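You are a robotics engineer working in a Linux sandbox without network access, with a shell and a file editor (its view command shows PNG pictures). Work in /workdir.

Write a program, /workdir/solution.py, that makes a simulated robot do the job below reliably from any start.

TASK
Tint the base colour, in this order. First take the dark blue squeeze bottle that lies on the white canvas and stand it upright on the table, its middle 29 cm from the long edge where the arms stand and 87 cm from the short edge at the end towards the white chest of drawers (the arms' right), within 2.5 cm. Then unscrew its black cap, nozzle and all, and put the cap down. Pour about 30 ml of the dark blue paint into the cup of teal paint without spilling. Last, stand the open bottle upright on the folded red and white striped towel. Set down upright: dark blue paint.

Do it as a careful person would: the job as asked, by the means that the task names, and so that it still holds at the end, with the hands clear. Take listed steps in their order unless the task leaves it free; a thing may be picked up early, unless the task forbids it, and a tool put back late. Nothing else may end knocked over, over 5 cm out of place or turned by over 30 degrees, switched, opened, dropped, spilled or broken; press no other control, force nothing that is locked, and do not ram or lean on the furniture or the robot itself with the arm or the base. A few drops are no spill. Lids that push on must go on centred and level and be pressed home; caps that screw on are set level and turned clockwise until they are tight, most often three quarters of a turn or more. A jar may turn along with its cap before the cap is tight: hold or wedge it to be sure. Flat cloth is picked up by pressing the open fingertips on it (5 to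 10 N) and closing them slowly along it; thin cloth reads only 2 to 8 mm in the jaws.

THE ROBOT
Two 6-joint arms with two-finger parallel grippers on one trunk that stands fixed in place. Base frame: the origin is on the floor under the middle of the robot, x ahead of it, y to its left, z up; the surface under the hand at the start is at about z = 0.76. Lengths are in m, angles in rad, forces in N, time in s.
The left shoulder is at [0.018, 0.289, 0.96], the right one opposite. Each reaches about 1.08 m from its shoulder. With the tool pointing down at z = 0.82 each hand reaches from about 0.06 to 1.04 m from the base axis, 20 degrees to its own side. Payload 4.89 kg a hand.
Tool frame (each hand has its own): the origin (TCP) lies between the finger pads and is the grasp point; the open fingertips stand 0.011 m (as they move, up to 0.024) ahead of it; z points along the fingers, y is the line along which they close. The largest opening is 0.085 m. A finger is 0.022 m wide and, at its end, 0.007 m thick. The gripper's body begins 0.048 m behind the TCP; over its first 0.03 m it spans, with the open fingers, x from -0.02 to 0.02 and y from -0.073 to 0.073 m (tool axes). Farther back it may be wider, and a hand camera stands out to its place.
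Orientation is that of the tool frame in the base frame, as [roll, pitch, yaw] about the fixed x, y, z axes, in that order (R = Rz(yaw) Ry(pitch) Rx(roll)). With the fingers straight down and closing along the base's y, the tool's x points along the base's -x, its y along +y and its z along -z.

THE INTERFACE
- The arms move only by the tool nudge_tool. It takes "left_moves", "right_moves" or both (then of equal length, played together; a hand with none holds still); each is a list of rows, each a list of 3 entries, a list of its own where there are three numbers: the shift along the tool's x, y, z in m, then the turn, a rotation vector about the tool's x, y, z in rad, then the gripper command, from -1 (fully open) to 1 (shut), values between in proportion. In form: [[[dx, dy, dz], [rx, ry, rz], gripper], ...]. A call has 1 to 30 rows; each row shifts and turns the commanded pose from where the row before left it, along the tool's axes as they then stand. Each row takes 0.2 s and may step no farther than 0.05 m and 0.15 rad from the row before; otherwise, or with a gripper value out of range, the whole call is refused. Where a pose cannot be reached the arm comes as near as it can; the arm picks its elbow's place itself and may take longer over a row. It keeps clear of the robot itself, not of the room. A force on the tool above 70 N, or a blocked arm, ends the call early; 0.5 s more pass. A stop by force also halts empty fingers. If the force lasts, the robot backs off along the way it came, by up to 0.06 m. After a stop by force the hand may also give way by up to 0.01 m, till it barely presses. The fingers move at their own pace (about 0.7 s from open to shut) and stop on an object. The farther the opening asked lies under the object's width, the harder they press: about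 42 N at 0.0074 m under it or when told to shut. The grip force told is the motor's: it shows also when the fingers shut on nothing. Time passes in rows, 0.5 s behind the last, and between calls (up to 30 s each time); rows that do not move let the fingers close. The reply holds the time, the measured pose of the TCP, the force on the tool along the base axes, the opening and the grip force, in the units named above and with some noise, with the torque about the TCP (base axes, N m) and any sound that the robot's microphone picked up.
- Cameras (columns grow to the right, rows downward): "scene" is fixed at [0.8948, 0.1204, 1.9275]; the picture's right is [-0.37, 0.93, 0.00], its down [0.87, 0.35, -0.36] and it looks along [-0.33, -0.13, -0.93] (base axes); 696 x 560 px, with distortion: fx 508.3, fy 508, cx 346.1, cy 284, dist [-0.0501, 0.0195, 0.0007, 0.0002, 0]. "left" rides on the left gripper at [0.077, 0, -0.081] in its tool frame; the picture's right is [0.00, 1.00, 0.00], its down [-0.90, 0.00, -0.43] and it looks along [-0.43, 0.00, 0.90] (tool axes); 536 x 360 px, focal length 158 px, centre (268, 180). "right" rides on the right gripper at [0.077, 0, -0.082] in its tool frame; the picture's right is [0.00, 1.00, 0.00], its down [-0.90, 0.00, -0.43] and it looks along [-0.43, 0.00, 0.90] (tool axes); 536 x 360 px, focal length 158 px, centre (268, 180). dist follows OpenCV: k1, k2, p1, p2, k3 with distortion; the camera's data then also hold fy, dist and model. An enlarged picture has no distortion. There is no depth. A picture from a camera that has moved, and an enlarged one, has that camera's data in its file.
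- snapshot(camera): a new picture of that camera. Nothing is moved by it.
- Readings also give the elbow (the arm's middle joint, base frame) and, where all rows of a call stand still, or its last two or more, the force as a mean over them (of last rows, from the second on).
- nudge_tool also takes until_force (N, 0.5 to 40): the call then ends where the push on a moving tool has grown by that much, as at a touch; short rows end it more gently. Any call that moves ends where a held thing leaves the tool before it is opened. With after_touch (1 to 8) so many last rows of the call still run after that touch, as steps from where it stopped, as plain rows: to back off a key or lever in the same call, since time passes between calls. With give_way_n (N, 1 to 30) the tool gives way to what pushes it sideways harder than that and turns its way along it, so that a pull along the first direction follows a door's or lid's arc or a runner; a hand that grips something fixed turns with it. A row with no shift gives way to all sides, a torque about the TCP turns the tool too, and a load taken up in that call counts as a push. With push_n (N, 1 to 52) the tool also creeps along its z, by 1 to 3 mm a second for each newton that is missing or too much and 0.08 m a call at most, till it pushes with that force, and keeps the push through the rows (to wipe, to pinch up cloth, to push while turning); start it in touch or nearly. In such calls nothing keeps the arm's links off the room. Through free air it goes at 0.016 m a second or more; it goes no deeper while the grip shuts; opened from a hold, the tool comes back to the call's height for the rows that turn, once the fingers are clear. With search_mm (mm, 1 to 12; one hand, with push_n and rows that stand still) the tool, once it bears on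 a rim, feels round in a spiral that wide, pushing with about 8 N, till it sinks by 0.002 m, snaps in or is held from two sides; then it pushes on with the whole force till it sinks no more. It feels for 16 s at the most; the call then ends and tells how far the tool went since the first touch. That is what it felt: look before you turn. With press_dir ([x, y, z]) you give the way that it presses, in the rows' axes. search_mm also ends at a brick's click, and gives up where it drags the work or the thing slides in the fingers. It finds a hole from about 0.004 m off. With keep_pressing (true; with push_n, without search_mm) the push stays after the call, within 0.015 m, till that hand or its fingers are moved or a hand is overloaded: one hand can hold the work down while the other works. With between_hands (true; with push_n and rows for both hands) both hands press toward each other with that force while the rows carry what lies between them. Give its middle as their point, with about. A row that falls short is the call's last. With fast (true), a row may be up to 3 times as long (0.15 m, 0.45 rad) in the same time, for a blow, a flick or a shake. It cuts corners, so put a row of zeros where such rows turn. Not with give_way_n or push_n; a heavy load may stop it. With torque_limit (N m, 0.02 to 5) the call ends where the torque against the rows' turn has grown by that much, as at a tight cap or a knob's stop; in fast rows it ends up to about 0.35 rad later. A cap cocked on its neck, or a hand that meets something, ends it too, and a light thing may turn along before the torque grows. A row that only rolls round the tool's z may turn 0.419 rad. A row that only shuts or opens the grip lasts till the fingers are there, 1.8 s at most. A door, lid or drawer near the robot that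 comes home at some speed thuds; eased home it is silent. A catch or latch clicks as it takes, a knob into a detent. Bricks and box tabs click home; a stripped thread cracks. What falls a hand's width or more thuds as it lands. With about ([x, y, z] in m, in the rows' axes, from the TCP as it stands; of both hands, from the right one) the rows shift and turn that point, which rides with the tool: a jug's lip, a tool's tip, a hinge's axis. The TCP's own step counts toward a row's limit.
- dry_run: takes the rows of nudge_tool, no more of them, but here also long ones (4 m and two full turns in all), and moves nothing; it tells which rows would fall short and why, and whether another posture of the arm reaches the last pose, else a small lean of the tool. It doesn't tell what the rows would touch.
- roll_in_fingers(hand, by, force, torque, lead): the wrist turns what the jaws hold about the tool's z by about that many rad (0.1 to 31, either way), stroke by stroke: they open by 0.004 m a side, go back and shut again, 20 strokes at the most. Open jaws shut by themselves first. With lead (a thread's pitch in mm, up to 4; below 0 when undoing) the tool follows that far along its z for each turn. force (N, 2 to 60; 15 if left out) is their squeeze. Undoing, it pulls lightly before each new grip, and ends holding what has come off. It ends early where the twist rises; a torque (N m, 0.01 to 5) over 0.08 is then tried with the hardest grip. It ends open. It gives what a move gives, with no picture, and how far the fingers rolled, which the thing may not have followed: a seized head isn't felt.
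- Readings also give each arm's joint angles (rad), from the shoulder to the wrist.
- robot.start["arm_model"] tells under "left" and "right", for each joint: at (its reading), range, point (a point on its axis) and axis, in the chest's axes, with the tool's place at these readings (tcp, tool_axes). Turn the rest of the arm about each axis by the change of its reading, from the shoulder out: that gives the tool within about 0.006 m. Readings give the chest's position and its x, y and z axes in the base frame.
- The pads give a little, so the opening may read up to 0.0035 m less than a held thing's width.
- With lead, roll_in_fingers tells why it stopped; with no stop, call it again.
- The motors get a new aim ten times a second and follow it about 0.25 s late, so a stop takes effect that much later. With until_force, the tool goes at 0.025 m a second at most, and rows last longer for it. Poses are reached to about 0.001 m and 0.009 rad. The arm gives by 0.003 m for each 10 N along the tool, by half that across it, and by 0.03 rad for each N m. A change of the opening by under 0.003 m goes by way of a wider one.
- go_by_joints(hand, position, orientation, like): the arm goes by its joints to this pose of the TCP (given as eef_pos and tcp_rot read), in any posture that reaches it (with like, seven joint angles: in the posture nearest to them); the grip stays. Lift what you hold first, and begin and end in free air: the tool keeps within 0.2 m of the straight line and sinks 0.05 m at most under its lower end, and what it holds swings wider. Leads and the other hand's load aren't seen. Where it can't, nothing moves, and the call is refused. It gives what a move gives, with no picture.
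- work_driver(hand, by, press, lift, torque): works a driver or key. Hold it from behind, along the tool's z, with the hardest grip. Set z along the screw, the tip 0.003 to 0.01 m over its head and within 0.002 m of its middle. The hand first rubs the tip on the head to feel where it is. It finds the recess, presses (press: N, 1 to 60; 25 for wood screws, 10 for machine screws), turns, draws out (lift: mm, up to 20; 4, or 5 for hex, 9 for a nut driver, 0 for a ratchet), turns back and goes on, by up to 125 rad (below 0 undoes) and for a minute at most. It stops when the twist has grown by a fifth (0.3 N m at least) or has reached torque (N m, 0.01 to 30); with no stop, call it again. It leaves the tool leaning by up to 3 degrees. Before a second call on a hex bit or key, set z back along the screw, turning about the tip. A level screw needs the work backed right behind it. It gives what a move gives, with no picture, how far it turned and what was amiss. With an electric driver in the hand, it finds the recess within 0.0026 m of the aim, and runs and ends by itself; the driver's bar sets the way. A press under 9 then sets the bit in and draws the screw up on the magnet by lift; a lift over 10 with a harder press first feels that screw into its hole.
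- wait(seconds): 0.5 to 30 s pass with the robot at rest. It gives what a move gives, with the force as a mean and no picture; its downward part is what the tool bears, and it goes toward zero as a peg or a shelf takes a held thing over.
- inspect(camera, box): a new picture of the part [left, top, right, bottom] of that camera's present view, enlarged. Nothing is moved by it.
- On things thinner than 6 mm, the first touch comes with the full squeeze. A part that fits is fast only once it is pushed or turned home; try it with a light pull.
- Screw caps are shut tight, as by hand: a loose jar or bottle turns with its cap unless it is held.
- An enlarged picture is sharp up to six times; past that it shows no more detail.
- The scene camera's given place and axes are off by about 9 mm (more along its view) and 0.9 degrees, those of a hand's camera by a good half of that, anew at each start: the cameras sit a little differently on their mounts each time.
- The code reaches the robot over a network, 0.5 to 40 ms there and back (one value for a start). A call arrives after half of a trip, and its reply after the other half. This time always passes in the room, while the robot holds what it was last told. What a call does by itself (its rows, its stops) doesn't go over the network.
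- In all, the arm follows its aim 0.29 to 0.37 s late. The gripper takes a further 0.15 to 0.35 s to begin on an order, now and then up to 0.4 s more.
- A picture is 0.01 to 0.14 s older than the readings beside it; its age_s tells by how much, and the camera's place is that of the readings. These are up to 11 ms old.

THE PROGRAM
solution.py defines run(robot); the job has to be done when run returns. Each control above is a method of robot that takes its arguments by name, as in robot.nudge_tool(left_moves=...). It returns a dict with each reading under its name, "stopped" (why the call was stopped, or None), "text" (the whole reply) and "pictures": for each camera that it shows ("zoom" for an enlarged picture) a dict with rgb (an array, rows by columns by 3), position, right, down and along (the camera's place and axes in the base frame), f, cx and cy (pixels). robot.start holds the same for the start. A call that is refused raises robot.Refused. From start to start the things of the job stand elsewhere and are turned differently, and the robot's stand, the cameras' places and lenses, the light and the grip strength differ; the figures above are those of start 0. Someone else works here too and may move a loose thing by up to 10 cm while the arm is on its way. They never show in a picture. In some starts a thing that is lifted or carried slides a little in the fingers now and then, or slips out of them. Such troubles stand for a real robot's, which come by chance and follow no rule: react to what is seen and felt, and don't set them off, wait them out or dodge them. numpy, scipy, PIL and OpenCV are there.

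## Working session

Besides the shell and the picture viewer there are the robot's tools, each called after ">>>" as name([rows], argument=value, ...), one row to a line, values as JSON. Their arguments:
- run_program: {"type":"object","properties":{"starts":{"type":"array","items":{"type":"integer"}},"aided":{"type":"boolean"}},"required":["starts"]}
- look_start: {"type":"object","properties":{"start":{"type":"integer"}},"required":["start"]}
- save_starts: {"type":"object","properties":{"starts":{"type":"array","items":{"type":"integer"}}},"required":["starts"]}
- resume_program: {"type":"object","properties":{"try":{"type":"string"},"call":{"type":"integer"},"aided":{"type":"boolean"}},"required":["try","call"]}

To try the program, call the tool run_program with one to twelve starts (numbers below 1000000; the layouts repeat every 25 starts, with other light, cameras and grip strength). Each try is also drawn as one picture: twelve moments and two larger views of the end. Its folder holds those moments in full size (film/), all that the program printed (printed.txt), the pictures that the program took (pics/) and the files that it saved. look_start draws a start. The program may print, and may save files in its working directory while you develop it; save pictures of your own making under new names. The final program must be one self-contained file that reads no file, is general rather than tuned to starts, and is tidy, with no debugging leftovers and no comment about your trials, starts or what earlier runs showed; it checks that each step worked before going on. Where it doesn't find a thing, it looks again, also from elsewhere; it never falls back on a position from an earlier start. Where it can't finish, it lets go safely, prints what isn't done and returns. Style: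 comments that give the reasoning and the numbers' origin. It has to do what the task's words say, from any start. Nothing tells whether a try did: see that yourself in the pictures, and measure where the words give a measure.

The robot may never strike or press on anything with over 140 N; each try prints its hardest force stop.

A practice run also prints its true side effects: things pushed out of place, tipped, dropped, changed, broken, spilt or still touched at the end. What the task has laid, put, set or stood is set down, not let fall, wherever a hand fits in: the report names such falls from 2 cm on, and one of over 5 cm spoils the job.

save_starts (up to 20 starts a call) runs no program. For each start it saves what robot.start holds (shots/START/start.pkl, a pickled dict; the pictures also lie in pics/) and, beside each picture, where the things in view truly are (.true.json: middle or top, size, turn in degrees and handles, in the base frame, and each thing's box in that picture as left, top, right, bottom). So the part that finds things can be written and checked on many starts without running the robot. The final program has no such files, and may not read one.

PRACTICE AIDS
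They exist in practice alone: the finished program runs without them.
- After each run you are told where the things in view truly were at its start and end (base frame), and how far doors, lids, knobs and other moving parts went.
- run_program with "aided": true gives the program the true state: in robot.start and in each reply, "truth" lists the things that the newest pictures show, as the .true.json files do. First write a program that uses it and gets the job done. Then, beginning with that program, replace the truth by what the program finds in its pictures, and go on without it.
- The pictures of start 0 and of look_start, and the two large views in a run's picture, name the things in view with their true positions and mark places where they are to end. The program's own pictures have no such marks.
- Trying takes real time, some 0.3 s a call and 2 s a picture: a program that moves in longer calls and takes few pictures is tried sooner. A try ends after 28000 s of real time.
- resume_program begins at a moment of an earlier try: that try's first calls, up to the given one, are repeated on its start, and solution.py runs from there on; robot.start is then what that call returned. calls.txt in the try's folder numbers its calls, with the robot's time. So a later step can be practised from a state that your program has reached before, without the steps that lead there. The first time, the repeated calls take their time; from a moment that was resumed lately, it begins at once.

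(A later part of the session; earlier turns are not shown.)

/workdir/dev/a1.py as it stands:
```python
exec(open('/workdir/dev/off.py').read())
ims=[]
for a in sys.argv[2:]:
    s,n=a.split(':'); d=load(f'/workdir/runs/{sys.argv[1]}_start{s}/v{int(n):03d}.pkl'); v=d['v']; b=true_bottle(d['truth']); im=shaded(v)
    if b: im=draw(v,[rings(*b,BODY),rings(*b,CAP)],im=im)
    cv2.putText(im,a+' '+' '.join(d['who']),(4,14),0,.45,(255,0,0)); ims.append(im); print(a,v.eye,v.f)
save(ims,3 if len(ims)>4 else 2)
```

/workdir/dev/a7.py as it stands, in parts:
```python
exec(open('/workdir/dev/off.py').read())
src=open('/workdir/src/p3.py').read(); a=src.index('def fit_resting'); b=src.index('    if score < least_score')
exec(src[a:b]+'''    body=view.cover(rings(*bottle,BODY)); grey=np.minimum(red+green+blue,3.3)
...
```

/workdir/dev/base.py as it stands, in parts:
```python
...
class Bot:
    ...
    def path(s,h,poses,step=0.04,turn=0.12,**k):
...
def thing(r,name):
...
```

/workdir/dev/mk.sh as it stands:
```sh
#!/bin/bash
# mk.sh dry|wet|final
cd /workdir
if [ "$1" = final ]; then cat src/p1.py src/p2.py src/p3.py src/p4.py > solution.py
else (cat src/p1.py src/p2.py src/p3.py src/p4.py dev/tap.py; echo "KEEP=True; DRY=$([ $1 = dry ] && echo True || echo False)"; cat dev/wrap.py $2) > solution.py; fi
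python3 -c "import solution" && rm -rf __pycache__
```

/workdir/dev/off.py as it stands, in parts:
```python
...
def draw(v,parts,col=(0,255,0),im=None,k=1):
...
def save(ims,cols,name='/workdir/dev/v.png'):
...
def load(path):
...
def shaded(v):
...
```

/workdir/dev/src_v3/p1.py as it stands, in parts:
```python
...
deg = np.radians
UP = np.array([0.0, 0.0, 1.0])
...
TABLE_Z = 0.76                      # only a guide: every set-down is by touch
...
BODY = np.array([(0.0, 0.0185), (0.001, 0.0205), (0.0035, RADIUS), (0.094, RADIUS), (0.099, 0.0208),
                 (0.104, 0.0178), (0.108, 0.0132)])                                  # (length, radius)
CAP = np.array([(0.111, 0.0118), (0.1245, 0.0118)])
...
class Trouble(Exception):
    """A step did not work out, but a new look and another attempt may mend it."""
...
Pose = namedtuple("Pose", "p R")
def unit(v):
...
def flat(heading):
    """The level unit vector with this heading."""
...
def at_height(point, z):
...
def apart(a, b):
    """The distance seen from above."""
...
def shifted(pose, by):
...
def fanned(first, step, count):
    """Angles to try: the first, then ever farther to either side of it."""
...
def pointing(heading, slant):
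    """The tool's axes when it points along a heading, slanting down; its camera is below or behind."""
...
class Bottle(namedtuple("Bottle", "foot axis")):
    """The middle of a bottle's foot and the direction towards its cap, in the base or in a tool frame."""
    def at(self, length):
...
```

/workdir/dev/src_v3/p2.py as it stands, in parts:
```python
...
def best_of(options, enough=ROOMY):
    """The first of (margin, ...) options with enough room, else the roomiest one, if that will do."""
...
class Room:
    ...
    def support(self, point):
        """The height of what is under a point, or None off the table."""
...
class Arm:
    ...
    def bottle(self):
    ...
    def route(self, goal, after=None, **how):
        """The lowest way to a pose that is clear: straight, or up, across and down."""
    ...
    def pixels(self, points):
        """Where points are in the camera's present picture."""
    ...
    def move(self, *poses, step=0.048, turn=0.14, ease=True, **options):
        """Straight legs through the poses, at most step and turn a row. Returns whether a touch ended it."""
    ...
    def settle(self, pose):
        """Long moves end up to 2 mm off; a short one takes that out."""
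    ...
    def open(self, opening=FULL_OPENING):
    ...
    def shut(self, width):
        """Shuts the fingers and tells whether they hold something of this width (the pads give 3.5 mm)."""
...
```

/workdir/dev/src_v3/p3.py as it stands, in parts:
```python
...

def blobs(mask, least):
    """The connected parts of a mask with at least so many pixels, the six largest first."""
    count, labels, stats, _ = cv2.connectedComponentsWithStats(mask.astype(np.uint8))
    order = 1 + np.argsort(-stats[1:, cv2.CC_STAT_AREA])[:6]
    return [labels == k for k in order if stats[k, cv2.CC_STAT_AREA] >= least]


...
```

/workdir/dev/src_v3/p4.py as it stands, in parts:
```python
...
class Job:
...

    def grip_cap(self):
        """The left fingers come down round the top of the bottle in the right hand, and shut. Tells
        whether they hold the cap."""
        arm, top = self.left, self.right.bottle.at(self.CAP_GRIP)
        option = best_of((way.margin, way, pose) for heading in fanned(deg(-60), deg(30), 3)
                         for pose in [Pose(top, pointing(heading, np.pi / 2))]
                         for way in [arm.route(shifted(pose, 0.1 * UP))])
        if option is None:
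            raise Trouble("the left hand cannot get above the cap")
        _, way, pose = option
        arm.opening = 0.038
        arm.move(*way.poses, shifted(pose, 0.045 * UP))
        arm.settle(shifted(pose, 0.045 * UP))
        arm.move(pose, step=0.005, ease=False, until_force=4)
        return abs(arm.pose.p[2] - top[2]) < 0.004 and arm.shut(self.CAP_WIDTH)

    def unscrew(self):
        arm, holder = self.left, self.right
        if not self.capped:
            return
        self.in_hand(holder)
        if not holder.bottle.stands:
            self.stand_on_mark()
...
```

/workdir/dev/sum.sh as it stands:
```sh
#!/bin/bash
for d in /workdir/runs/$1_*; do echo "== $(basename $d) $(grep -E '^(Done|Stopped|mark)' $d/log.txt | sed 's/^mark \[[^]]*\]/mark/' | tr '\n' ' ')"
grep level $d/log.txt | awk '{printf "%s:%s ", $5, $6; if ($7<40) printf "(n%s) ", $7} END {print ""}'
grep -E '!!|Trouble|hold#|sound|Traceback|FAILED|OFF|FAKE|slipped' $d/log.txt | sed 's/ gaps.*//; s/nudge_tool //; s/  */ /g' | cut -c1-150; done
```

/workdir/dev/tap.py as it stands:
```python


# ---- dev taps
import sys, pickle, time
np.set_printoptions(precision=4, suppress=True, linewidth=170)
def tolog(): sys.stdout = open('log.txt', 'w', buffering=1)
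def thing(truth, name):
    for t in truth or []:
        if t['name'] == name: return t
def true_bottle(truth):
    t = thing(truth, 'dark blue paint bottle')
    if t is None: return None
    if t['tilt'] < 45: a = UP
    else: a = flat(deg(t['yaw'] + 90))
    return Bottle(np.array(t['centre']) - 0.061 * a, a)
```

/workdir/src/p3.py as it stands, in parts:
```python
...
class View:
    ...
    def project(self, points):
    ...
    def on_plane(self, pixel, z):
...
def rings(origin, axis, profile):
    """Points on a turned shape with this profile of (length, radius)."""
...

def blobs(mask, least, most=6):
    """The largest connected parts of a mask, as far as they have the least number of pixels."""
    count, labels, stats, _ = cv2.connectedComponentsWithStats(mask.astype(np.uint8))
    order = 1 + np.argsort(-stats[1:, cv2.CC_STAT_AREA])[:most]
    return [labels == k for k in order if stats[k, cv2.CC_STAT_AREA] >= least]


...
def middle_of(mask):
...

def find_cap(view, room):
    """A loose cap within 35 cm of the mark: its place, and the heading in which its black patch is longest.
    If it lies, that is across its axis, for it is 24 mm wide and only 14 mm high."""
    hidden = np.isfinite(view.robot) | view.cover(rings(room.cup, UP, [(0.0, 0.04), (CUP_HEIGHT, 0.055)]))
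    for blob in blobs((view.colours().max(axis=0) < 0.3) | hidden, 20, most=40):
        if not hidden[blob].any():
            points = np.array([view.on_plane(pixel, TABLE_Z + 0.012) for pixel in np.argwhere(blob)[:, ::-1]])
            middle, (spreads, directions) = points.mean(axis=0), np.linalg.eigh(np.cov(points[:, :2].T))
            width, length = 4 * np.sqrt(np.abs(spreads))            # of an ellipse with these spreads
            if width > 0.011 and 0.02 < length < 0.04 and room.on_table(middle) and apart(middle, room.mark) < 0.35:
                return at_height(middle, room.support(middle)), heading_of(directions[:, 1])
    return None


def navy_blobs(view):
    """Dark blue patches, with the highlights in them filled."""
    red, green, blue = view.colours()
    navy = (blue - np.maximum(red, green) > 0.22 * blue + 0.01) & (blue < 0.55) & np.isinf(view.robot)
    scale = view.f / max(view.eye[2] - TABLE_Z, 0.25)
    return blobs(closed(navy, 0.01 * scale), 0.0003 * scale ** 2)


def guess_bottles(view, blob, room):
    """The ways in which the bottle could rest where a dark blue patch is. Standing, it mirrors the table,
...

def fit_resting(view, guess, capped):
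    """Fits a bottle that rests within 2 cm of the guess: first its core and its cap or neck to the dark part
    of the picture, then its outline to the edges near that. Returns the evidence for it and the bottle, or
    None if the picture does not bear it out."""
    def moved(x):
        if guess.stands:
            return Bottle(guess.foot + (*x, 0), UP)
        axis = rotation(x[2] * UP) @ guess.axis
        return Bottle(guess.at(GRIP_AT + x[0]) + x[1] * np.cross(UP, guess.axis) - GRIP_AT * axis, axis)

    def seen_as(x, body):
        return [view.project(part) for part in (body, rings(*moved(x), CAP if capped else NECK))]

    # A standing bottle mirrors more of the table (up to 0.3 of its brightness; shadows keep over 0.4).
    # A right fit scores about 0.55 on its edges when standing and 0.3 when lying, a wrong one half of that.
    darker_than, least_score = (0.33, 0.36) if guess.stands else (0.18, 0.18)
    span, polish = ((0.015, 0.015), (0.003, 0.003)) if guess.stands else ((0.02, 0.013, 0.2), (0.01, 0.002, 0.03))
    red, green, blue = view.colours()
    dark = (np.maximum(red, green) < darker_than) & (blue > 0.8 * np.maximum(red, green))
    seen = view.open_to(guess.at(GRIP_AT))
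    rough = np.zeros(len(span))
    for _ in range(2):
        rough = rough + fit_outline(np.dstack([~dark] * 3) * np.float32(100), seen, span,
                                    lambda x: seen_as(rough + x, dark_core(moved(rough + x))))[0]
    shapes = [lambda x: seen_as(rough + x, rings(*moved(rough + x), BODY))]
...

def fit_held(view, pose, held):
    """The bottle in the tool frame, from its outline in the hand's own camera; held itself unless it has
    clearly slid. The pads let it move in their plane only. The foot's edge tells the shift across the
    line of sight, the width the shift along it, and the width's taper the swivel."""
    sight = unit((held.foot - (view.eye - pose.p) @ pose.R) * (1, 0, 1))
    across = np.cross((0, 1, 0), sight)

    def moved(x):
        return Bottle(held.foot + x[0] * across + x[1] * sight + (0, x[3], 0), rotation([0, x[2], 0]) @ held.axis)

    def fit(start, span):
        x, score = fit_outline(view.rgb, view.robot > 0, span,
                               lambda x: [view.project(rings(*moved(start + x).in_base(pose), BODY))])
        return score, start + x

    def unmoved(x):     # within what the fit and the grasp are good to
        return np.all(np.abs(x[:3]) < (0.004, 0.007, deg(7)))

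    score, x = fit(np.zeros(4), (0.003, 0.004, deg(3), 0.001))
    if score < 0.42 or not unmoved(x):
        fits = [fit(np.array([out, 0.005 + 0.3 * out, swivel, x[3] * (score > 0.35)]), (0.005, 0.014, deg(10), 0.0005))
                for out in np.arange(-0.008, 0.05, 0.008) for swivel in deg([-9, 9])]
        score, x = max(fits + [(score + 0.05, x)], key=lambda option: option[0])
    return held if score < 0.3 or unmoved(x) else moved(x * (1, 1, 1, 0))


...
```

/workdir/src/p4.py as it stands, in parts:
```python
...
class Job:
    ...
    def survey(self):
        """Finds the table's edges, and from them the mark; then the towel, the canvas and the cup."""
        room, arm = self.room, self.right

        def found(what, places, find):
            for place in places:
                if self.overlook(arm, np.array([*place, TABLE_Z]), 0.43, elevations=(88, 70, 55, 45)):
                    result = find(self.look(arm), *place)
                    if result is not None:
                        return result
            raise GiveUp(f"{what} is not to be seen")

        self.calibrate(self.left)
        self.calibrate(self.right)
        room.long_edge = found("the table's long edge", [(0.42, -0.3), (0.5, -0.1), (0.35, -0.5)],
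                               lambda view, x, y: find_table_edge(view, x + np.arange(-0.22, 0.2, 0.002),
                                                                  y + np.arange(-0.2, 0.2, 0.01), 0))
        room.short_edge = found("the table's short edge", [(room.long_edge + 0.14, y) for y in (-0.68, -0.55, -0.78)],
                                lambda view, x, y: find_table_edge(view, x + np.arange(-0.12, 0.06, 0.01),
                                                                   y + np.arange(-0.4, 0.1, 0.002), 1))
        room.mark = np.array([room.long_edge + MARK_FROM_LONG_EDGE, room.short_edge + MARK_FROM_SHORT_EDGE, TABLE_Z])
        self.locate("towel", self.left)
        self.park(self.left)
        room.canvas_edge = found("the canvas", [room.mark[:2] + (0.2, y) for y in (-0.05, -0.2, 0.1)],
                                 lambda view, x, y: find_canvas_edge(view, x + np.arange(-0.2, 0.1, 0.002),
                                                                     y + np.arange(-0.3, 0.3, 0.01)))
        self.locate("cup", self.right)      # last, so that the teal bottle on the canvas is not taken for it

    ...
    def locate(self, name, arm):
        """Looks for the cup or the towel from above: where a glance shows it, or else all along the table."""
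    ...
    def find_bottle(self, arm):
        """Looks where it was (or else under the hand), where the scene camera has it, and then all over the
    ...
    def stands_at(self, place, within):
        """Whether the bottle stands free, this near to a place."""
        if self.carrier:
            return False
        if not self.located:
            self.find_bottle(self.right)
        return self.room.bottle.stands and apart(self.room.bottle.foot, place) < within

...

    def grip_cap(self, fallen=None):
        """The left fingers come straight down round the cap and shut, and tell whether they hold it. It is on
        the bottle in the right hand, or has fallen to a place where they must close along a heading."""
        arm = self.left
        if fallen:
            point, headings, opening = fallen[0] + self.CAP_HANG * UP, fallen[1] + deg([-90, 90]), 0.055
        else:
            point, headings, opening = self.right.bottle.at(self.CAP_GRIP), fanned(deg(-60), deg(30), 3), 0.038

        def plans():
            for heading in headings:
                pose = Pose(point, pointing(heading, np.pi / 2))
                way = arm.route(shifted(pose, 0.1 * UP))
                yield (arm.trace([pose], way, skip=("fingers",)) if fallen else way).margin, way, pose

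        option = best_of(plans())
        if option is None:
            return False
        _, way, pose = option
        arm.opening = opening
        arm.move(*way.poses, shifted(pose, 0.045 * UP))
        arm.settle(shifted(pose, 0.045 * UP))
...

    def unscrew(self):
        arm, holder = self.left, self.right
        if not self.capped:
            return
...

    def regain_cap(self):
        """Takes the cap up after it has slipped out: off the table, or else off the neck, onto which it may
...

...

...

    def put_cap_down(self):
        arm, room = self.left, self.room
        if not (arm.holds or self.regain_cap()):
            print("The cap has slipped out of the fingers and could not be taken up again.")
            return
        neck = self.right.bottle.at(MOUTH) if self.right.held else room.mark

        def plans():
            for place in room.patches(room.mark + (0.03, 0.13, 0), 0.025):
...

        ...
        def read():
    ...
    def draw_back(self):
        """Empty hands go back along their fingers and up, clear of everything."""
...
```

```bash
cd /workdir; dev/sum.sh 025; for d in runs/025_*; do echo $d; grep -E "cap#|rim|dry head" $d/log.txt | sed 's/array//' | cut -c1-150; done
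```

```text
== 025_start201 Done; about 30 ml were poured. mark [-1.5  4.7] t 204.2 

FAKE slip mode 1
Trouble: fake.
The cap has slipped out of the fingers and could not be taken up again.
 !! #104 t 184.1 HOLD right [ 0. 0. -0.] -> [ 4. -0.1 -1.5] tilt 0 yaw -30.0
 hold#106 slid True [3.8 0. 7.4] 28.6 true-believed [-0.2 0. -1.7] tilt 0 1.3 gap 0.0433
 !! #107 t 188.5 HOLD right [ 4. -0.1 -1.5] -> [-0. -0.2 -2. ] tilt -2 yaw -30.0
 !! #108 t 189.4 HOLD right [-0. -0.2 -2. ] -> [-0.1 -0. -1.9] tilt 2 yaw -29.0
== 025_start202 Done; about 30 ml were poured. mark [-1.3  1.4] t 241.3 

FAKE slip mode 0
Trouble: fake.
 !! #92 CAP in hand [-0.5 -0.3 20.3] [-2.7 -0.7 17.4]
 !! #93 CAP in hand [-2.7 -0.7 17.4] [-0.6 -1.8 58.2]
 sound#93 ['heard: thud']
Trouble: the left hand has lost its hold.
Trouble: the left arm fell short of its aim.
 !! #107 CAP in hand [-0.6 -1.8 58.2] [-4.7 -0.4 18.7]
 !! #129 t 222.1 HOLD right [ 0. 0. -0.] -> [ 4.1 -0.4 -0.6] tilt 0 yaw -109.0
 hold#131 slid True [5. 0. 6.9] 29.9 true-believed [-0.3 0.2 -0.9] tilt 1 0.1 gap 0.0431
 !! #132 t 226.2 HOLD right [ 4.1 -0.4 -0.6] -> [-0.5 0.3 -0.7] tilt 0 yaw -109.0
== 025_start204 Done; about 30 ml were poured. mark [-2.4  5.3] t 213.6 

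FAKE slip mode 1
Trouble: fake.
The cap has slipped out of the fingers and could not be taken up again.
== 025_start205 Done; about 30 ml were poured. mark [-0.   1.1] t 194.5 

 confirm#24 False [(0.09, None), (0.1, None)] err False ([0.876, 0.009, 0.87], -2.0, 90) FAILED 
FAKE slip mode 2
Trouble: fake.
The cap has slipped out of the fingers and could not be taken up again.
== 025_start207 Done; about 30 ml were poured. mark [4.1 2.2] t 222.8 

FAKE slip mode 0
Trouble: fake.
 !! #94 CAP in hand [-0.2 -0.4 18.4] [-1.8 -0.3 15.7]
== 025_start209 Done; about 30 ml were poured. mark [1.6 3.7] t 227.9 

 confirm#59 False [(0.27, None)] err False ([0.667, 0.004, 0.821], 61.0, 0) FAILED 
Trouble: the bottle is not where it was put.
 confirm#65 False [(0.39, None), (0.39, None)] err False ([0.667, 0.004, 0.821], 61.0, 0) FAILED 
 confirm#68 False [(0.23, None), (0.23, None)] err False ([0.667, 0.004, 0.821], 61.0, 0) FAILED 
FAKE slip mode 2
 sound#91 ['heard: thud']
Trouble: fake.
The cap has slipped out of the fingers and could not be taken up again.
runs/025_start201
       cap#84 (([0.674 , 0.0627, 0.76  ]), np.float64(2.5453636745727675)) ([0.677, 0.064, 0.773], -24.0, 108)
       cap#86 (([0.6756, 0.0625, 0.76  ]), np.float64(0.859656208216692)) ([0.677, 0.064, 0.773], -24.0, 108)
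       rim [ 0.5216 -0.277   0.76  ] 0.24 [ 1.6 -3. ]
       dry heading 90.0 81 -0.08368401710803934 0.3789681587323565
runs/025_start202
       cap#83 None ([0.715, 0.002, 0.881], -74.0, 0)
       cap#85 None ([0.715, 0.002, 0.881], -74.0, 0)
       cap#87 None ([0.715, 0.002, 0.881], -74.0, 0)
       cap#100 (([0.7376, 0.1291, 0.76  ]), np.float64(1.4791531799908015)) ([0.745, 0.13, 0.767], -102.0, 0)
       cap#102 (([0.7403, 0.1285, 0.76  ]), np.float64(1.6688119432951816)) ([0.745, 0.13, 0.767], -102.0, 0)
       rim [ 0.6624 -0.2319  0.76  ] 0.26 [ 0.4 -0.9]
       dry heading 90.0 81 -0.43900511029943706 0.3844864174037522
runs/025_start204
       cap#84 None ([0.731, -0.04, 0.773], -129.0, 108)
       cap#86 None ([0.731, -0.04, 0.773], -129.0, 108)
       cap#88 None ([0.731, -0.04, 0.773], -129.0, 108)
       rim [ 0.4503 -0.4015  0.76  ] 0.31 [-2.7 -1.5]
       dry heading 90.0 81 -0.1582160896117576 0.26322381133592876
runs/025_start205
       cap#83 (([0.6761, 0.1433, 0.76  ]), np.float64(1.0333047269557785)) ([0.684, 0.14, 0.767], -99.0, 0)
       cap#85 (([0.6787, 0.1403, 0.76  ]), np.float64(1.6708011895457304)) ([0.684, 0.14, 0.767], -99.0, 0)
       rim [ 0.6088 -0.1736  0.76  ] 0.34 [ 1.8 -0.6]
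       dry heading 90.0 81 -0.6839478773540519 0.23056603998043626
runs/025_start207
       cap#85 None ([0.67, 0.055, 0.881], -78.0, 0)
       cap#87 None ([0.67, 0.055, 0.881], -78.0, 0)
       cap#89 None ([0.67, 0.055, 0.881], -78.0, 0)
       rim [ 0.5459 -0.343   0.76  ] 0.35 [-3.1 -3. ]
       dry heading 90.0 81 -0.17141818113308155 0.5402577599788255
runs/025_start209
       cap#97 None ([0.686, 0.095, 0.767], -30.0, 0)
       cap#99 None ([0.686, 0.095, 0.767], -30.0, 0)
       cap#101 None ([0.686, 0.095, 0.767], -30.0, 0)
       rim [ 0.4337 -0.2971  0.76  ] 0.34 [ -1.3 -10.1]
       dry heading 90.0 74 1.2589666059635114 0.24931166834193652
```

```bash
cd /workdir; grep -E "confirm|glance|mark" runs/025_start209/log.txt runs/025_start205/log.txt | cut -c15-190; python3 dev/a1.py 025 209:59 209:65 209:68 205:23 205:24 209:71 2>&1 | tail -7
```

```text
209/log.txt:       glance#11 towel left True [0.5738 0.1525 0.76  ] err [ 0.8 -7.5]
209/log.txt:       glance#17 cup right False None err False
209/log.txt:       glance#18 cup None True [ 0.4263 -0.2958  0.76  ] err [-8.7 -8.8]
209/log.txt:  26.1 #20 stand_on_mark
209/log.txt:       confirm#28 [ 0.8769 -0.0403  0.8698] -1.3 crowded 1 [(0.16, None), (0.16, None), (0.3, 1.32), (0.22, 0.59)] err [ 0.9  0.7 -0.2]   
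209/log.txt:       confirm#32 [ 0.8767 -0.0401  0.8698] -2.0 crowded 1 [(0.25, 1.18), (0.19, 0.47)] err [ 0.7  0.9 -0.2]   
209/log.txt:       confirm#44 [ 0.6132 -0.0504  0.7818] 39.4 crowded 0 [(0.26, 1.11)] err [ 0.2  1.6 -0.2]   
209/log.txt:       confirm#48 [ 0.6129 -0.0503  0.7818] 38.7 crowded 0 [(0.27, 1.18), (0.24, 0.52)] err [-0.1  1.7 -0.2]   
209/log.txt:       confirm#59 False [(0.27, None)] err False ([0.667, 0.004, 0.821], 61.0, 0) FAILED 
209/log.txt:  86.0 #61 stand_on_mark
209/log.txt:       confirm#65 False [(0.39, None), (0.39, None)] err False ([0.667, 0.004, 0.821], 61.0, 0) FAILED 
209/log.txt:       confirm#68 False [(0.23, None), (0.23, None)] err False ([0.667, 0.004, 0.821], 61.0, 0) FAILED 
209/log.txt:       confirm#74 [0.6675 0.0051 0.821 ] up crowded 0 [(0.23, None), (0.55, 1.58)] err [0.5 1.1 0. ]   
209/log.txt:       done stand_on_mark real 33 cpu 1.7
209/log.txt:       confirm#78 [0.6659 0.0053 0.821 ] up crowded 0 [(0.64, 1.8)] err [-1.1  1.3  0. ]   
209/log.txt:       confirm#131 [0.5704 0.1626 0.839 ] up crowded 0 [(0.54, 1.36)] err [-0.6  3.6  2. ]   
209/log.txt:mark [0.6666 0.0037 0.76  ] [1.6 3.7] t 227.9
205/log.txt:       glance#11 towel left True [0.4653 0.308  0.76  ] err [-4.7  1. ]
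205/log.txt:       glance#17 cup right True [ 0.6103 -0.1741  0.76  ] err [ 3.3 -1.1]
205/log.txt:  24.0 #19 stand_on_mark
205/log.txt:       confirm#24 False [(0.09, None), (0.1, None)] err False ([0.876, 0.009, 0.87], -2.0, 90) FAILED 
205/log.txt:       confirm#28 [0.8751 0.0076 0.8698] -2.0 crowded 1 [(0.18, None), (0.13, None), (0.34, 1.37), (0.27, 0.62)] err [-0.9 -1.4 -0.2]   
205/log.txt:       confirm#32 [0.8742 0.0082 0.8698] -1.7 crowded 1 [(0.26, 1.28), (0.2, 0.47)] err [-1.8 -0.8 -0.2]   
205/log.txt:       confirm#43 [0.6153 0.0577 0.7818] 39.8 crowded 0 [(0.27, 1.19)] err [ 0.3 -0.3 -0.2]   
205/log.txt:       confirm#47 [0.6153 0.0572 0.7818] 40.2 crowded 0 [(0.32, 1.21), (0.17, None)] err [ 0.3 -0.8 -0.2]   
205/log.txt:       confirm#58 [0.6662 0.052  0.821 ] up crowded 0 [(0.52, 1.46)] err [2.2 1.  0. ]   
205/log.txt:       done stand_on_mark real 173 cpu 3.6
205/log.txt:       confirm#62 [0.6626 0.0527 0.821 ] up crowded 0 [(0.57, 1.62)] err [-1.4  1.7  0. ]   
205/log.txt:       confirm#111 [0.4655 0.3088 0.839 ] up crowded 0 [(0.52, 1.36)] err [-0.5  2.8  2. ]   
205/log.txt:mark [0.665  0.0511 0.76  ] [-0.   1.1] t 194.5
209:59 [ 0.6655 -0.166   0.8288] 273.4
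209:65 [0.58   0.0046 1.1552] 768.5
209:68 [0.4054 0.004  1.0539] 552.1
205:23 [ 0.3605 -0.1723  1.088 ] 158.0
205:24 [ 0.3605 -0.1723  1.0881] 940.8
209:71 [0.5764 0.0021 1.1553] 158.0
```

View /workdir/dev/v.png

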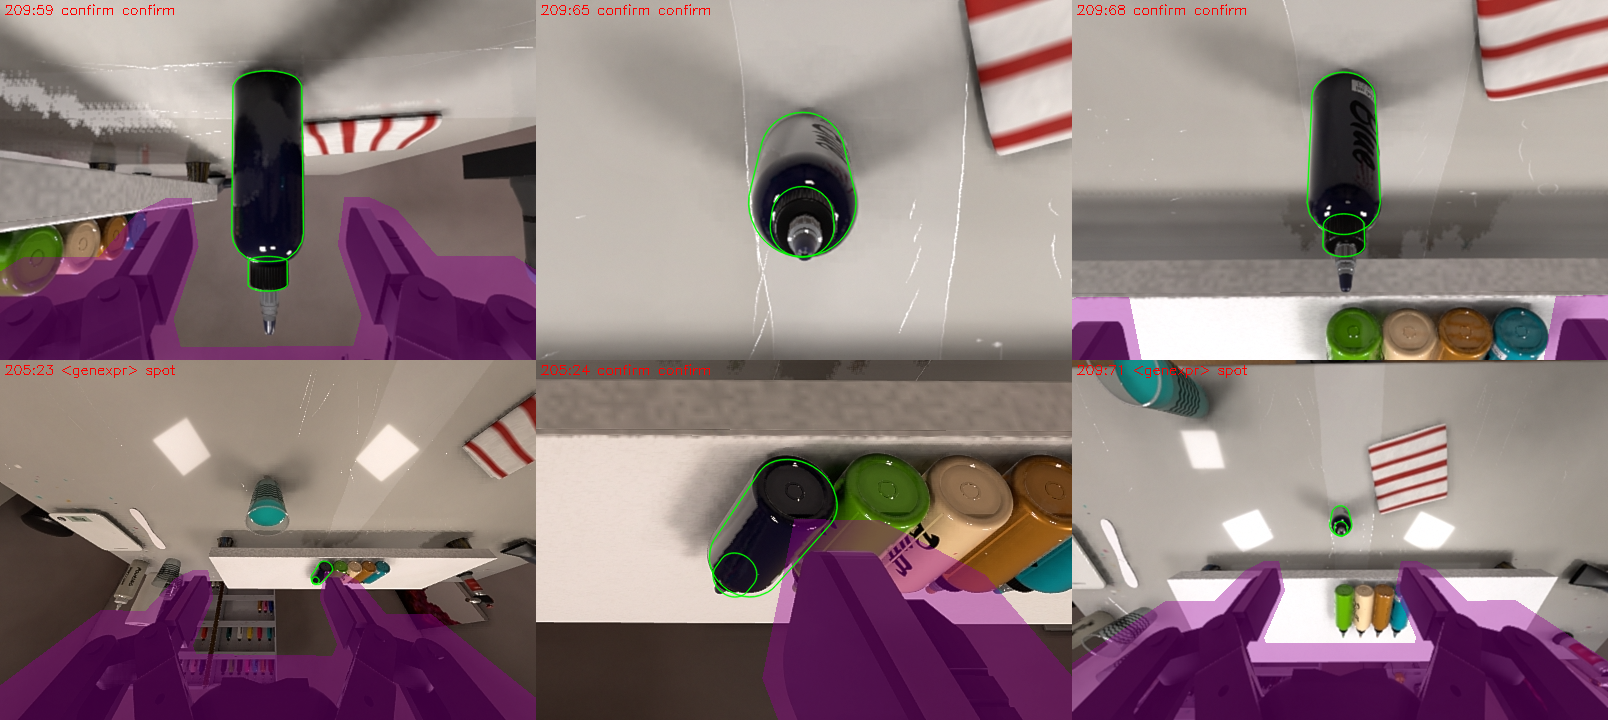

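```bash
cd /workdir; cat > dev/b1.py <<'EOF'
exec(open('/workdir/dev/off.py').read())
from multiprocessing import Pool
import os
if os.path.exists('/workdir/dev/patch.py'): exec(open('/workdir/dev/patch.py').read())
_fo=fit_outline; L=[]
def fit_outline(*a):
    r=_fo(*a); L.append(r); return r
def one(p):
    d=pickle.load(open(p,'rb'))
    if d['who'][-1]!='confirm': return
    b=true_bottle(d['truth']); t=thing(d['truth'],'dark blue paint bottle')
    if b is None or t['tilt']>5: return
    d=load(p); v=d['v']; px=v.project(b.at(.06))
    if not(40<px[0]<496 and 40<px[1]<320): return
    el=np.degrees(np.arcsin(unit(v.eye-b.at(.06))[2])); rng=np.random.default_rng(int(p[-7:-4])); out=[]
    sup=d['R'].support(b.foot) or TABLE_Z
    for r in (0.002,0.006,0.011):
        g=Bottle(at_height(b.foot,sup)+r*flat(rng.uniform(0,7)),UP); f=fit_resting(v,g,d['capped'])
        out.append((round(L[-1][1],2), -1 if f is None else round(apart(f[1].foot,b.foot)*1000,1)))
    return p[14:],round(el),d['capped'],out
if __name__=='__main__':
    R=[r for r in Pool(os.cpu_count()).map(one,sorted(glob.glob('/workdir/runs/0[12][2-9]_*/v*.pkl'))) if r]
    for lo,hi in ((-20,30),(30,58),(58,91)):
        S=np.array([o for r in R if lo<=r[1]<hi for o in r[3]])
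        if len(S): print(lo,hi,len(S),'missed',(S[:,1]<0).sum(),'off>5',(S[:,1]>5).sum(),'score',np.percentile(S[:,0],[0,5,50]).round(2),'err',np.percentile(S[S[:,1]>=0,1],[50,95,100]).round(1))
    for r in R:
        if r[1]<58 and any(o[1]<0 or o[1]>5 for o in r[3]): print(*r)
EOF
nproc; OMP_NUM_THREADS=1 python3 dev/b1.py
```

```text
2
-20 30 384 missed 6 off>5 0 score [0.27 0.48 0.57] err [2.2 3.9 4.6]
30 58 15 missed 1 off>5 0 score [0.3  0.43 0.52] err [1.7 3.6 3.6]
58 91 54 missed 47 off>5 0 score [0.25 0.29 0.38] err [2.  2.1 2.1]
018_start11/v104.pkl 1 False [(0.28, -1), (0.28, -1), (0.28, -1)]
024_start108/v118.pkl 46 True [(0.48, 1.7), (0.48, 1.7), (0.3, -1)]
025_start209/v059.pkl 3 True [(0.27, -1), (0.27, -1), (0.27, -1)]
```

```bash
cd /workdir; cat > dev/b2.py <<'EOF'
exec(open('/workdir/dev/off.py').read())
import os
if os.path.exists('/workdir/dev/patch.py'): exec(open('/workdir/dev/patch.py').read())
_fo=fit_outline; L=[]
def fit_outline(*a):
    r=_fo(*a); L.append((r,a)); return r
ims=[]
for p in sys.argv[1:]:
    d=load('/workdir/runs/'+p); v=d['v']; b=true_bottle(d['truth']); L.clear()
    g=Bottle(at_height(b.foot,d['R'].support(b.foot) or TABLE_Z),UP); f=fit_resting(v,g,d['capped'])
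    print(p,[((r[0]*1000).round(1),round(r[1],2)) for r,a in L],f and f[0])
    x=sum(r[0] for r,a in L); m=Bottle(g.foot+(*x,0),UP)
    ims+= [draw(v,[rings(*m,BODY),rings(*m,CAP)],im=shaded(v)), draw(v,[rings(*g,BODY)],im=(L[0][1][0]*2).clip(0,255).astype(np.uint8))]
save(ims,4)
EOF
python3 dev/b2.py 018_start11/v104.pkl 025_start209/v059.pkl 025_start209/v068.pkl 025_start209/v065.pkl
```

```text
018_start11/v104.pkl [(array([-0.2, -6.3]), 0.37), (array([-0.,  0.]), 0.37), (array([-1., -0.]), 0.28)] None
025_start209/v059.pkl [(array([-0.8, -7.5]), 0.35), (array([ 0., -0.]), 0.35), (array([1.1, 1.6]), 0.27)] None
025_start209/v068.pkl [(array([-1.3,  2.7]), 0.28), (array([-0.,  0.]), 0.28), (array([ 1.9, -1.7]), 0.56)] 1.5907793
025_start209/v065.pkl [(array([1.6, 1.2]), 0.26), (array([ 0., -0.]), 0.26), (array([-1.2, -0.1]), 0.39)] None
```

View /workdir/dev/v.png

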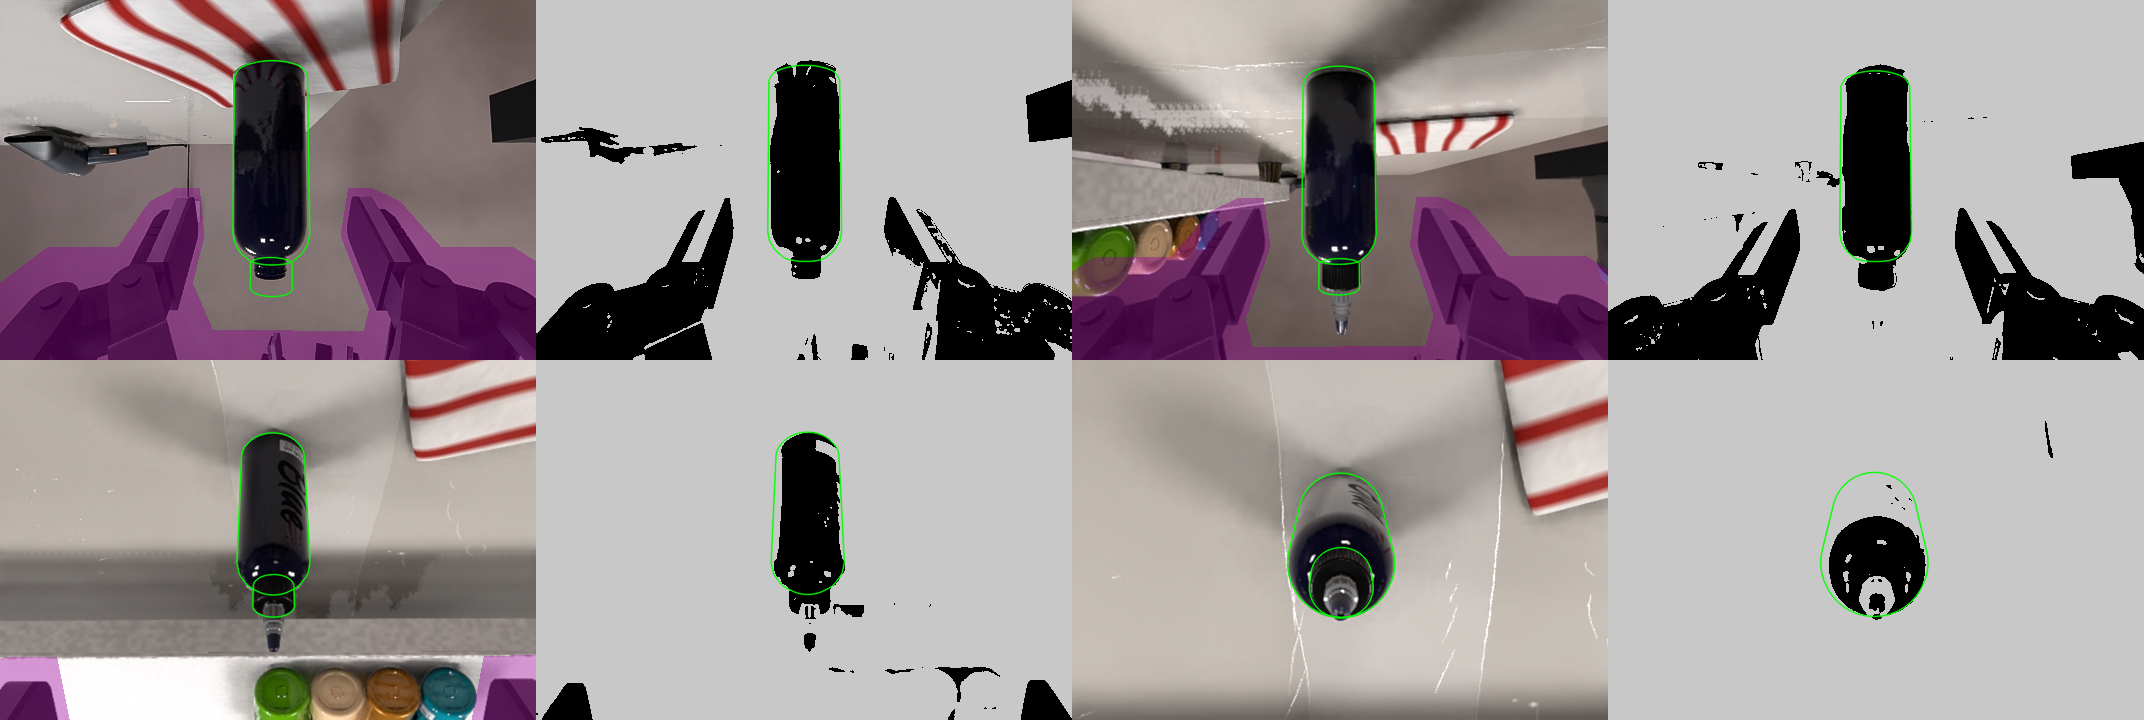

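```bash
cd /workdir; for w in 0.008 0.011; do python3 - $w <<'EOF'
import sys
s=open('/workdir/src/p3.py').read(); a=s.index('def fit_resting'); b=s.index('def fit_held')
open('/workdir/dev/patch.py','w').write(s[a:b].replace('(0.003, 0.003))','(%s, %s))'%(sys.argv[1],sys.argv[1])))
EOF
OMP_NUM_THREADS=1 python3 dev/b1.py; done; rm dev/patch.py
cat > dev/b3.py <<'EOF'
exec(open('/workdir/dev/off.py').read())
for p in sorted(glob.glob('/workdir/runs/0[12][2-9]_*/v*.pkl')):
    d=pickle.load(open(p,'rb'))
    if d['who'][-1]!='spot': continue
    t=thing(d['truth'],'dark blue paint bottle')
    if not t or t['tilt']>5: continue
    d=load(p); v=d['v']; b=true_bottle(d['truth']); el=np.degrees(np.arcsin(unit(v.eye-b.at(.06))[2]))
    out=[]
    for blob in navy_blobs(v):
        e=[round(apart(v.on_plane(middle_of(blob),b.foot[2]+h),b.foot)*1000) for h in (.04,.06,.08,.09,.1,.11)]
        if min(e)<40: out.append((int(blob.sum()),e,[round(apart(g.foot,b.foot)*1000) for g in guess_bottles(v,blob,d['R']) if g.stands]))
    print(p[14:],round(el),out)
EOF
python3 dev/b3.py
```

```text
-20 30 384 missed 0 off>5 0 score [0.41 0.49 0.57] err [2.3 4.1 4.6]
30 58 15 missed 1 off>5 0 score [0.32 0.44 0.53] err [1.7 3.6 3.6]
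58 91 54 missed 45 off>5 0 score [0.3  0.31 0.39] err [2.  2.1 2.1]
024_start108/v118.pkl 46 True [(0.49, 1.7), (0.49, 1.7), (0.32, -1)]
-20 30 384 missed 0 off>5 0 score [0.41 0.5  0.57] err [2.3 4.  4.7]
30 58 15 missed 1 off>5 0 score [0.32 0.44 0.53] err [1.7 3.6 3.6]
58 91 54 missed 42 off>5 0 score [0.3  0.31 0.39] err [1.8 2.1 2.1]
024_start108/v118.pkl 46 True [(0.49, 1.7), (0.49, 1.7), (0.32, -1)]
019_start0/v102.pkl 40 [(650, [74, 44, 15, 4, 16, 31], [44, 4])]
024_start103/v060.pkl 79 [(85, [4, 4, 6, 8, 10, 12], [4, 8])]
024_start103/v064.pkl 88 [(451, [1, 1, 1, 1, 2, 2], [1, 1])]
024_start103/v067.pkl 61 [(83, [24, 12, 1, 6, 12, 17], [12, 6])]
024_start103/v070.pkl 48 [(316, [50, 30, 10, 0, 10, 20], [30, 0])]
024_start108/v104.pkl 74 [(81, [8, 5, 6, 8, 11, 13], [5, 8])]
024_start108/v108.pkl 74 [(60, [7, 1, 5, 8, 11, 14], [1, 8])]
024_start108/v111.pkl 89 [(437, [1, 1, 1, 1, 1, 1], [1, 1])]
024_start108/v114.pkl 60 [(68, [26, 14, 2, 5, 11, 17], [14, 5])]
024_start108/v117.pkl 46 [(242, [54, 33, 12, 3, 11, 21], [33, 3])]
024_start116/v071.pkl 78 [(85, [4, 4, 7, 9, 11, 13], [4, 9])]
024_start116/v075.pkl 72 [(79, [8, 1, 6, 9, 13, 16], [1, 9])]
024_start116/v078.pkl 90 [(522, [3, 2, 2, 2, 2, 2], [2, 2])]
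024_start116/v081.pkl 60 [(78, [25, 13, 1, 6, 12, 18], [13, 6])]
024_start119/v073.pkl 77 [(137, [7, 2, 3, 5, 8, 10], [2, 5])]
024_start119/v077.pkl 89 [(543, [2, 1, 1, 1, 1, 1], [1, 1])]
024_start119/v080.pkl 60 [(89, [28, 15, 3, 4, 10, 16], [15, 4])]
024_start122/v063.pkl 68 [(89, [16, 7, 2, 6, 10, 14], [7, 6])]
024_start122/v067.pkl 87 [(443, [2, 2, 2, 3, 3, 3], [2, 3])]
024_start122/v070.pkl 60 [(90, [25, 12, 0, 6, 12, 18], [12, 6])]
025_start209/v064.pkl 75 [(49, [5, 1, 6, 8, 11, 14], [1, 8])]
025_start209/v067.pkl 42 [(91, [70, 44, 18, 5, 9, 22], [44, 5])]
025_start209/v071.pkl 75 []
025_start209/v073.pkl 41 [(106, [72, 46, 19, 6, 8, 21], [46, 6])]
```

```bash
cd /workdir; sed -i 's/((0.015, 0.015), (0.003, 0.003)) if guess.stands/((0.015, 0.015), (0.01, 0.01)) if guess.stands/' src/p3.py; cat > dev/b4.py <<'EOF'
exec(open('/workdir/dev/off.py').read())
_fo=fit_outline; L=[]
def fit_outline(*a):
    r=_fo(*a); L.append((r,a)); return r
for a,n in (('025_start209',67),('025_start209',73),('024_start108',117),('024_start103',70),('019_start0',102),('024_start103',67),('024_start116',81),('024_start119',80)):
    d=load(f'/workdir/runs/{a}/v{n:03d}.pkl'); e=load(f'/workdir/runs/{a}/v{n+1:03d}.pkl'); b=true_bottle(d['truth'])
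    for g in guess_bottles(d['v'],navy_blobs(d['v'])[0],d['R']):
        if g.stands and apart(g.foot,b.foot)<.02:
            L.clear(); f=fit_resting(e['v'],g,e['capped']); print(a,n,((g.foot-b.foot)*1000).round(1),[((r[0]*1000).round(1),round(r[1],2)) for r,a in L],f and ((f[1].foot-b.foot)*1000).round(1))
EOF
python3 dev/b4.py
```

```text
025_start209 67 [ 4.6 -0.4  0. ] [(array([15.3,  1.8]), 0.27), (array([-0.3,  0. ]), 0.27), (array([-14.8,  -0.4]), 0.43)] [4.8 1.  0. ]
025_start209 73 [ 5.7 -2.5  0. ] [(array([-6.7,  5.2]), 0.29), (array([ 0., -0.]), 0.29), (array([ 1.4, -1.6]), 0.55)] [0.5 1.1 0. ]
024_start108 117 [2.8 1.4 0. ] [(array([-0.9, -3.1]), 0.26), (array([-0., -0.]), 0.26), (array([-0.3,  1.2]), 0.49)] [ 1.6 -0.5  0. ]
024_start103 70 [0.2 0.1 0. ] [(array([-1.1, -0.8]), 0.24), (array([-0., -0.]), 0.24), (array([-0.6,  1.4]), 0.53)] [-1.5  0.6  0. ]
019_start0 102 [ 3.8 -0.   0. ] [(array([-4.7,  4.9]), 0.27), (array([ 0., -0.]), 0.27), (array([ 0.2, -1.2]), 0.5)] [-0.6  3.6  0. ]
024_start103 67 [12.1  1.   0. ] [(array([-5.7,  0.5]), 0.22), (array([-0.,  0.]), 0.22), (array([-7.5,  0.3]), 0.46)] None
024_start103 67 [-5.6  1.3  0. ] [(array([3.1, 0.1]), 0.23), (array([0., 0.]), 0.23), (array([1.4, 0.4]), 0.46)] None
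024_start116 81 [12.5 -0.8  0. ] [(array([-5.7,  0.2]), 0.22), (array([-0.,  0.]), 0.22), (array([-8.9,  0.2]), 0.5)] [-2.1 -0.4  0. ]
024_start116 81 [-6.  -0.7  0. ] [(array([ 2.5, -0.1]), 0.21), (array([ 0. , -0.1]), 0.21), (array([1.4, 0.6]), 0.5)] [-2.1 -0.4  0. ]
024_start119 80 [15.4  0.6  0. ] [(array([-6.8,  0.1]), 0.16), (array([-10.5,   0.1]), 0.23), (array([ 1.5, -0.1]), 0.54)] [-0.5  0.8  0. ]
024_start119 80 [-3.6  0.7  0. ] [(array([1.6, 0.1]), 0.23), (array([-0.,  0.]), 0.23), (array([ 1.5, -0.1]), 0.54)] [-0.5  0.8  0. ]
```

```bash
cd /workdir; python3 - <<'EOF'
def sub(p, old, new):
    s=open(p).read(); assert s.count(old)==1,(p,old,s.count(old)); open(p,'w').write(s.replace(old,new))
def between(p,a,b,new):
    s=open(p).read(); i=s.index(a); j=s.index(b,i); open(p,'w').write(s[:i]+new+s[j:])
p='src/p3.py'
between(p,'def find_cap(','def navy_blobs','')
sub(p,'''def blobs(mask, least, most=6):
    """The largest connected parts of a mask, as far as they have the least number of pixels."""''','''def blobs(mask, least):
    """The connected parts of a mask with at least so many pixels, the six largest first."""''')
sub(p,"cv2.CC_STAT_AREA])[:most]","cv2.CC_STAT_AREA])[:6]")
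p='src/p4.py'
between(p,'    def grip_cap(self, fallen','    def unscrew','''    def grip_cap(self):
        """The left fingers come down round the top of the bottle in the right hand, and shut. Tells
        whether they hold the cap."""
        arm, top = self.left, self.right.bottle.at(self.CAP_GRIP)

        def plans():
            for heading in fanned(deg(-60), deg(30), 3):
                pose = Pose(top, pointing(heading, np.pi / 2))
                way = arm.route(shifted(pose, 0.1 * UP))
                yield way.margin, way, pose

        option = best_of(plans())
        if option is None:
            raise Trouble("the left hand cannot get above the cap")
        _, way, pose = option
        arm.opening = 0.038
        arm.move(*way.poses, shifted(pose, 0.045 * UP))
        arm.settle(shifted(pose, 0.045 * UP))
        arm.move(pose, step=0.005, ease=False, until_force=4)
        return abs(arm.pose.p[2] - top[2]) < 0.004 and arm.shut(self.CAP_WIDTH)

''')
between(p,'    def regain_cap(self):','        neck = self.right','''    def put_cap_down(self):
        arm, room = self.left, self.room
        if not arm.holds:           # it has slipped out: onto the table, or back onto the neck
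            if not (self.right.held and self.grip_cap()):
                print("The cap is off, but it slipped out of the fingers before it was set down.")
                return self.draw_back()
            arm.move(shifted(arm.pose, 0.04 * UP), step=0.005, ease=False)
''')
sub(p,'''        self.locate("cup", self.right)      # last''','''        self.find_bottle(self.right)
        self.locate("cup", self.right)      # last''')
sub(p,"then the towel, the canvas and the cup.","then the towel, canvas, bottle and cup.")
EOF
cat > dev/b5.py <<'EOF'
import glob,re,numpy as np
for d in sorted(glob.glob('/workdir/runs/0[12][2-9]_*/log.txt')):
    phase=''; out=[]; believed=False
    for l in open(d):
        m=re.match(r'\s*[\d.]+ #\d+ (\w+)',l)
        if m:
            if m[1] in('stand_on_mark','unscrew','put_cap_down','pour','stand_on_towel','dose'): phase=m[1]
        if 'slid True' in l: believed=True
        m=re.search(r'!! #(\d+).*(HOLD|CAP).*?\[([^\]]*)\].*?\[([^\]]*)\]',l)
        if m:
            a,b=(np.array(x.split(),float) for x in m.groups()[2:])
            if believed and np.linalg.norm(b)<5: believed=False; continue
            if np.linalg.norm(b-a)>3: out.append('%s#%s:%s'%(phase[-5:],m[1],(b-a).round().astype(int).tolist()))
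    if out: print(d[14:-8],*out)
EOF
python3 dev/b5.py
```

```text
018_start0 _mark#45:[0, 0, 4] _mark#46:[15, -1, 12] towel#101:[3, 0, -3]
018_start11 screw#59:[2, 0, -4]
018_start12 towel#92:[11, 0, 4]
018_start4 pour#79:[18, 0, 7] pour#81:[10, 0, 1] towel#93:[3, 0, 6]
018_start6 screw#63:[3, 0, -3]
018_start7 _mark#32:[-1, 0, 7] pour#78:[4, 0, -3] towel#91:[10, -1, 1]
018_start8 pour#79:[9, 0, -1]
018_start9 _mark#32:[-2, 0, 7] _mark#45:[22, 0, 14] screw#63:[1, -1, -4] towel#91:[4, 1, 1]
019_start0 _mark#53:[5, 0, 0] pour#83:[40, 0, 16] pour#89:[-21, 0, -5]
022_start15 _mark#31:[21, 0, 2] _mark#36:[7, 0, -5]
022_start17 _mark#46:[-5, 0, 15] pour#83:[12, 0, 0] towel#133:[10, 0, 2]
022_start18 _mark#30:[0, -2, 32]
022_start21 _mark#32:[1, 2, 36] _mark#46:[4, 1, -2] dose#134:[5, 0, 2]
022_start23 _mark#31:[1, -27, 66] pour#95:[6, 0, 0]
022_start24 _mark#32:[0, 0, 4] towel#134:[7, 0, 0] towel#135:[5, 0, 1]
024_start103 towel#116:[4, 0, -3]
024_start108 _mark#58:[34, 2, 85]
024_start115 _mark#31:[4, -7, 31] towel#119:[11, 0, 0]
024_start116 screw#95:[2, 0, -3] pour#109:[17, 0, 16] towel#146:[5, 0, 0]
025_start201 towel#104:[4, 0, -2]
025_start202 _down#92:[-2, 0, -3] _down#93:[2, -1, 41] _down#107:[-4, 1, -40] towel#129:[4, 0, -1]
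025_start207 _down#94:[-2, 0, -3]
```

```bash
cd /workdir; dev/mk.sh final; awk 'length>118 {print FILENAME":"FNR": "length}' src/*.py; python3 -m pyflakes solution.py 2>&1 | head; python3 - <<'EOF'
import re,ast,collections
s=open('/workdir/solution.py').read()
names=collections.Counter(re.findall(r'[A-Za-z_]\w*',s))
for n in ast.walk(ast.parse(s)):
    if isinstance(n,(ast.FunctionDef,ast.ClassDef)) and names[n.name]<2: print('unused',n.name)
    if isinstance(n,ast.Name) and isinstance(n.ctx,ast.Store) and names[n.id]<2: print('unused var',n.id)
    if isinstance(n,ast.Attribute) and isinstance(n.ctx,ast.Store) and names[n.attr]<2: print('unused attr',n.attr)
EOF
wc solution.py; cat runs/025_start209/calls.txt | sed -n '50,60p' | cut -c1-200
```

```text
src/p2.py:50: 119
src/p2.py:250: 119
src/p3.py:156: 121
src/p3.py:356: 119
src/p4.py:16: 119
src/p4.py:407: 122
src/p4.py:567: 119
python3.13: No module named pyflakes
unused run
 1579  9874 79682 solution.py
50 62.0 s nudge_tool
51 63.8 s nudge_tool
52 65.9 s nudge_tool
53 67.0 s nudge_tool
54 73.2 s nudge_tool
55 73.2 s inspect
56 78.6 s nudge_tool
57 80.1 s nudge_tool
58 81.9 s nudge_tool
59 81.9 s inspect
60 83.3 s nudge_tool
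```

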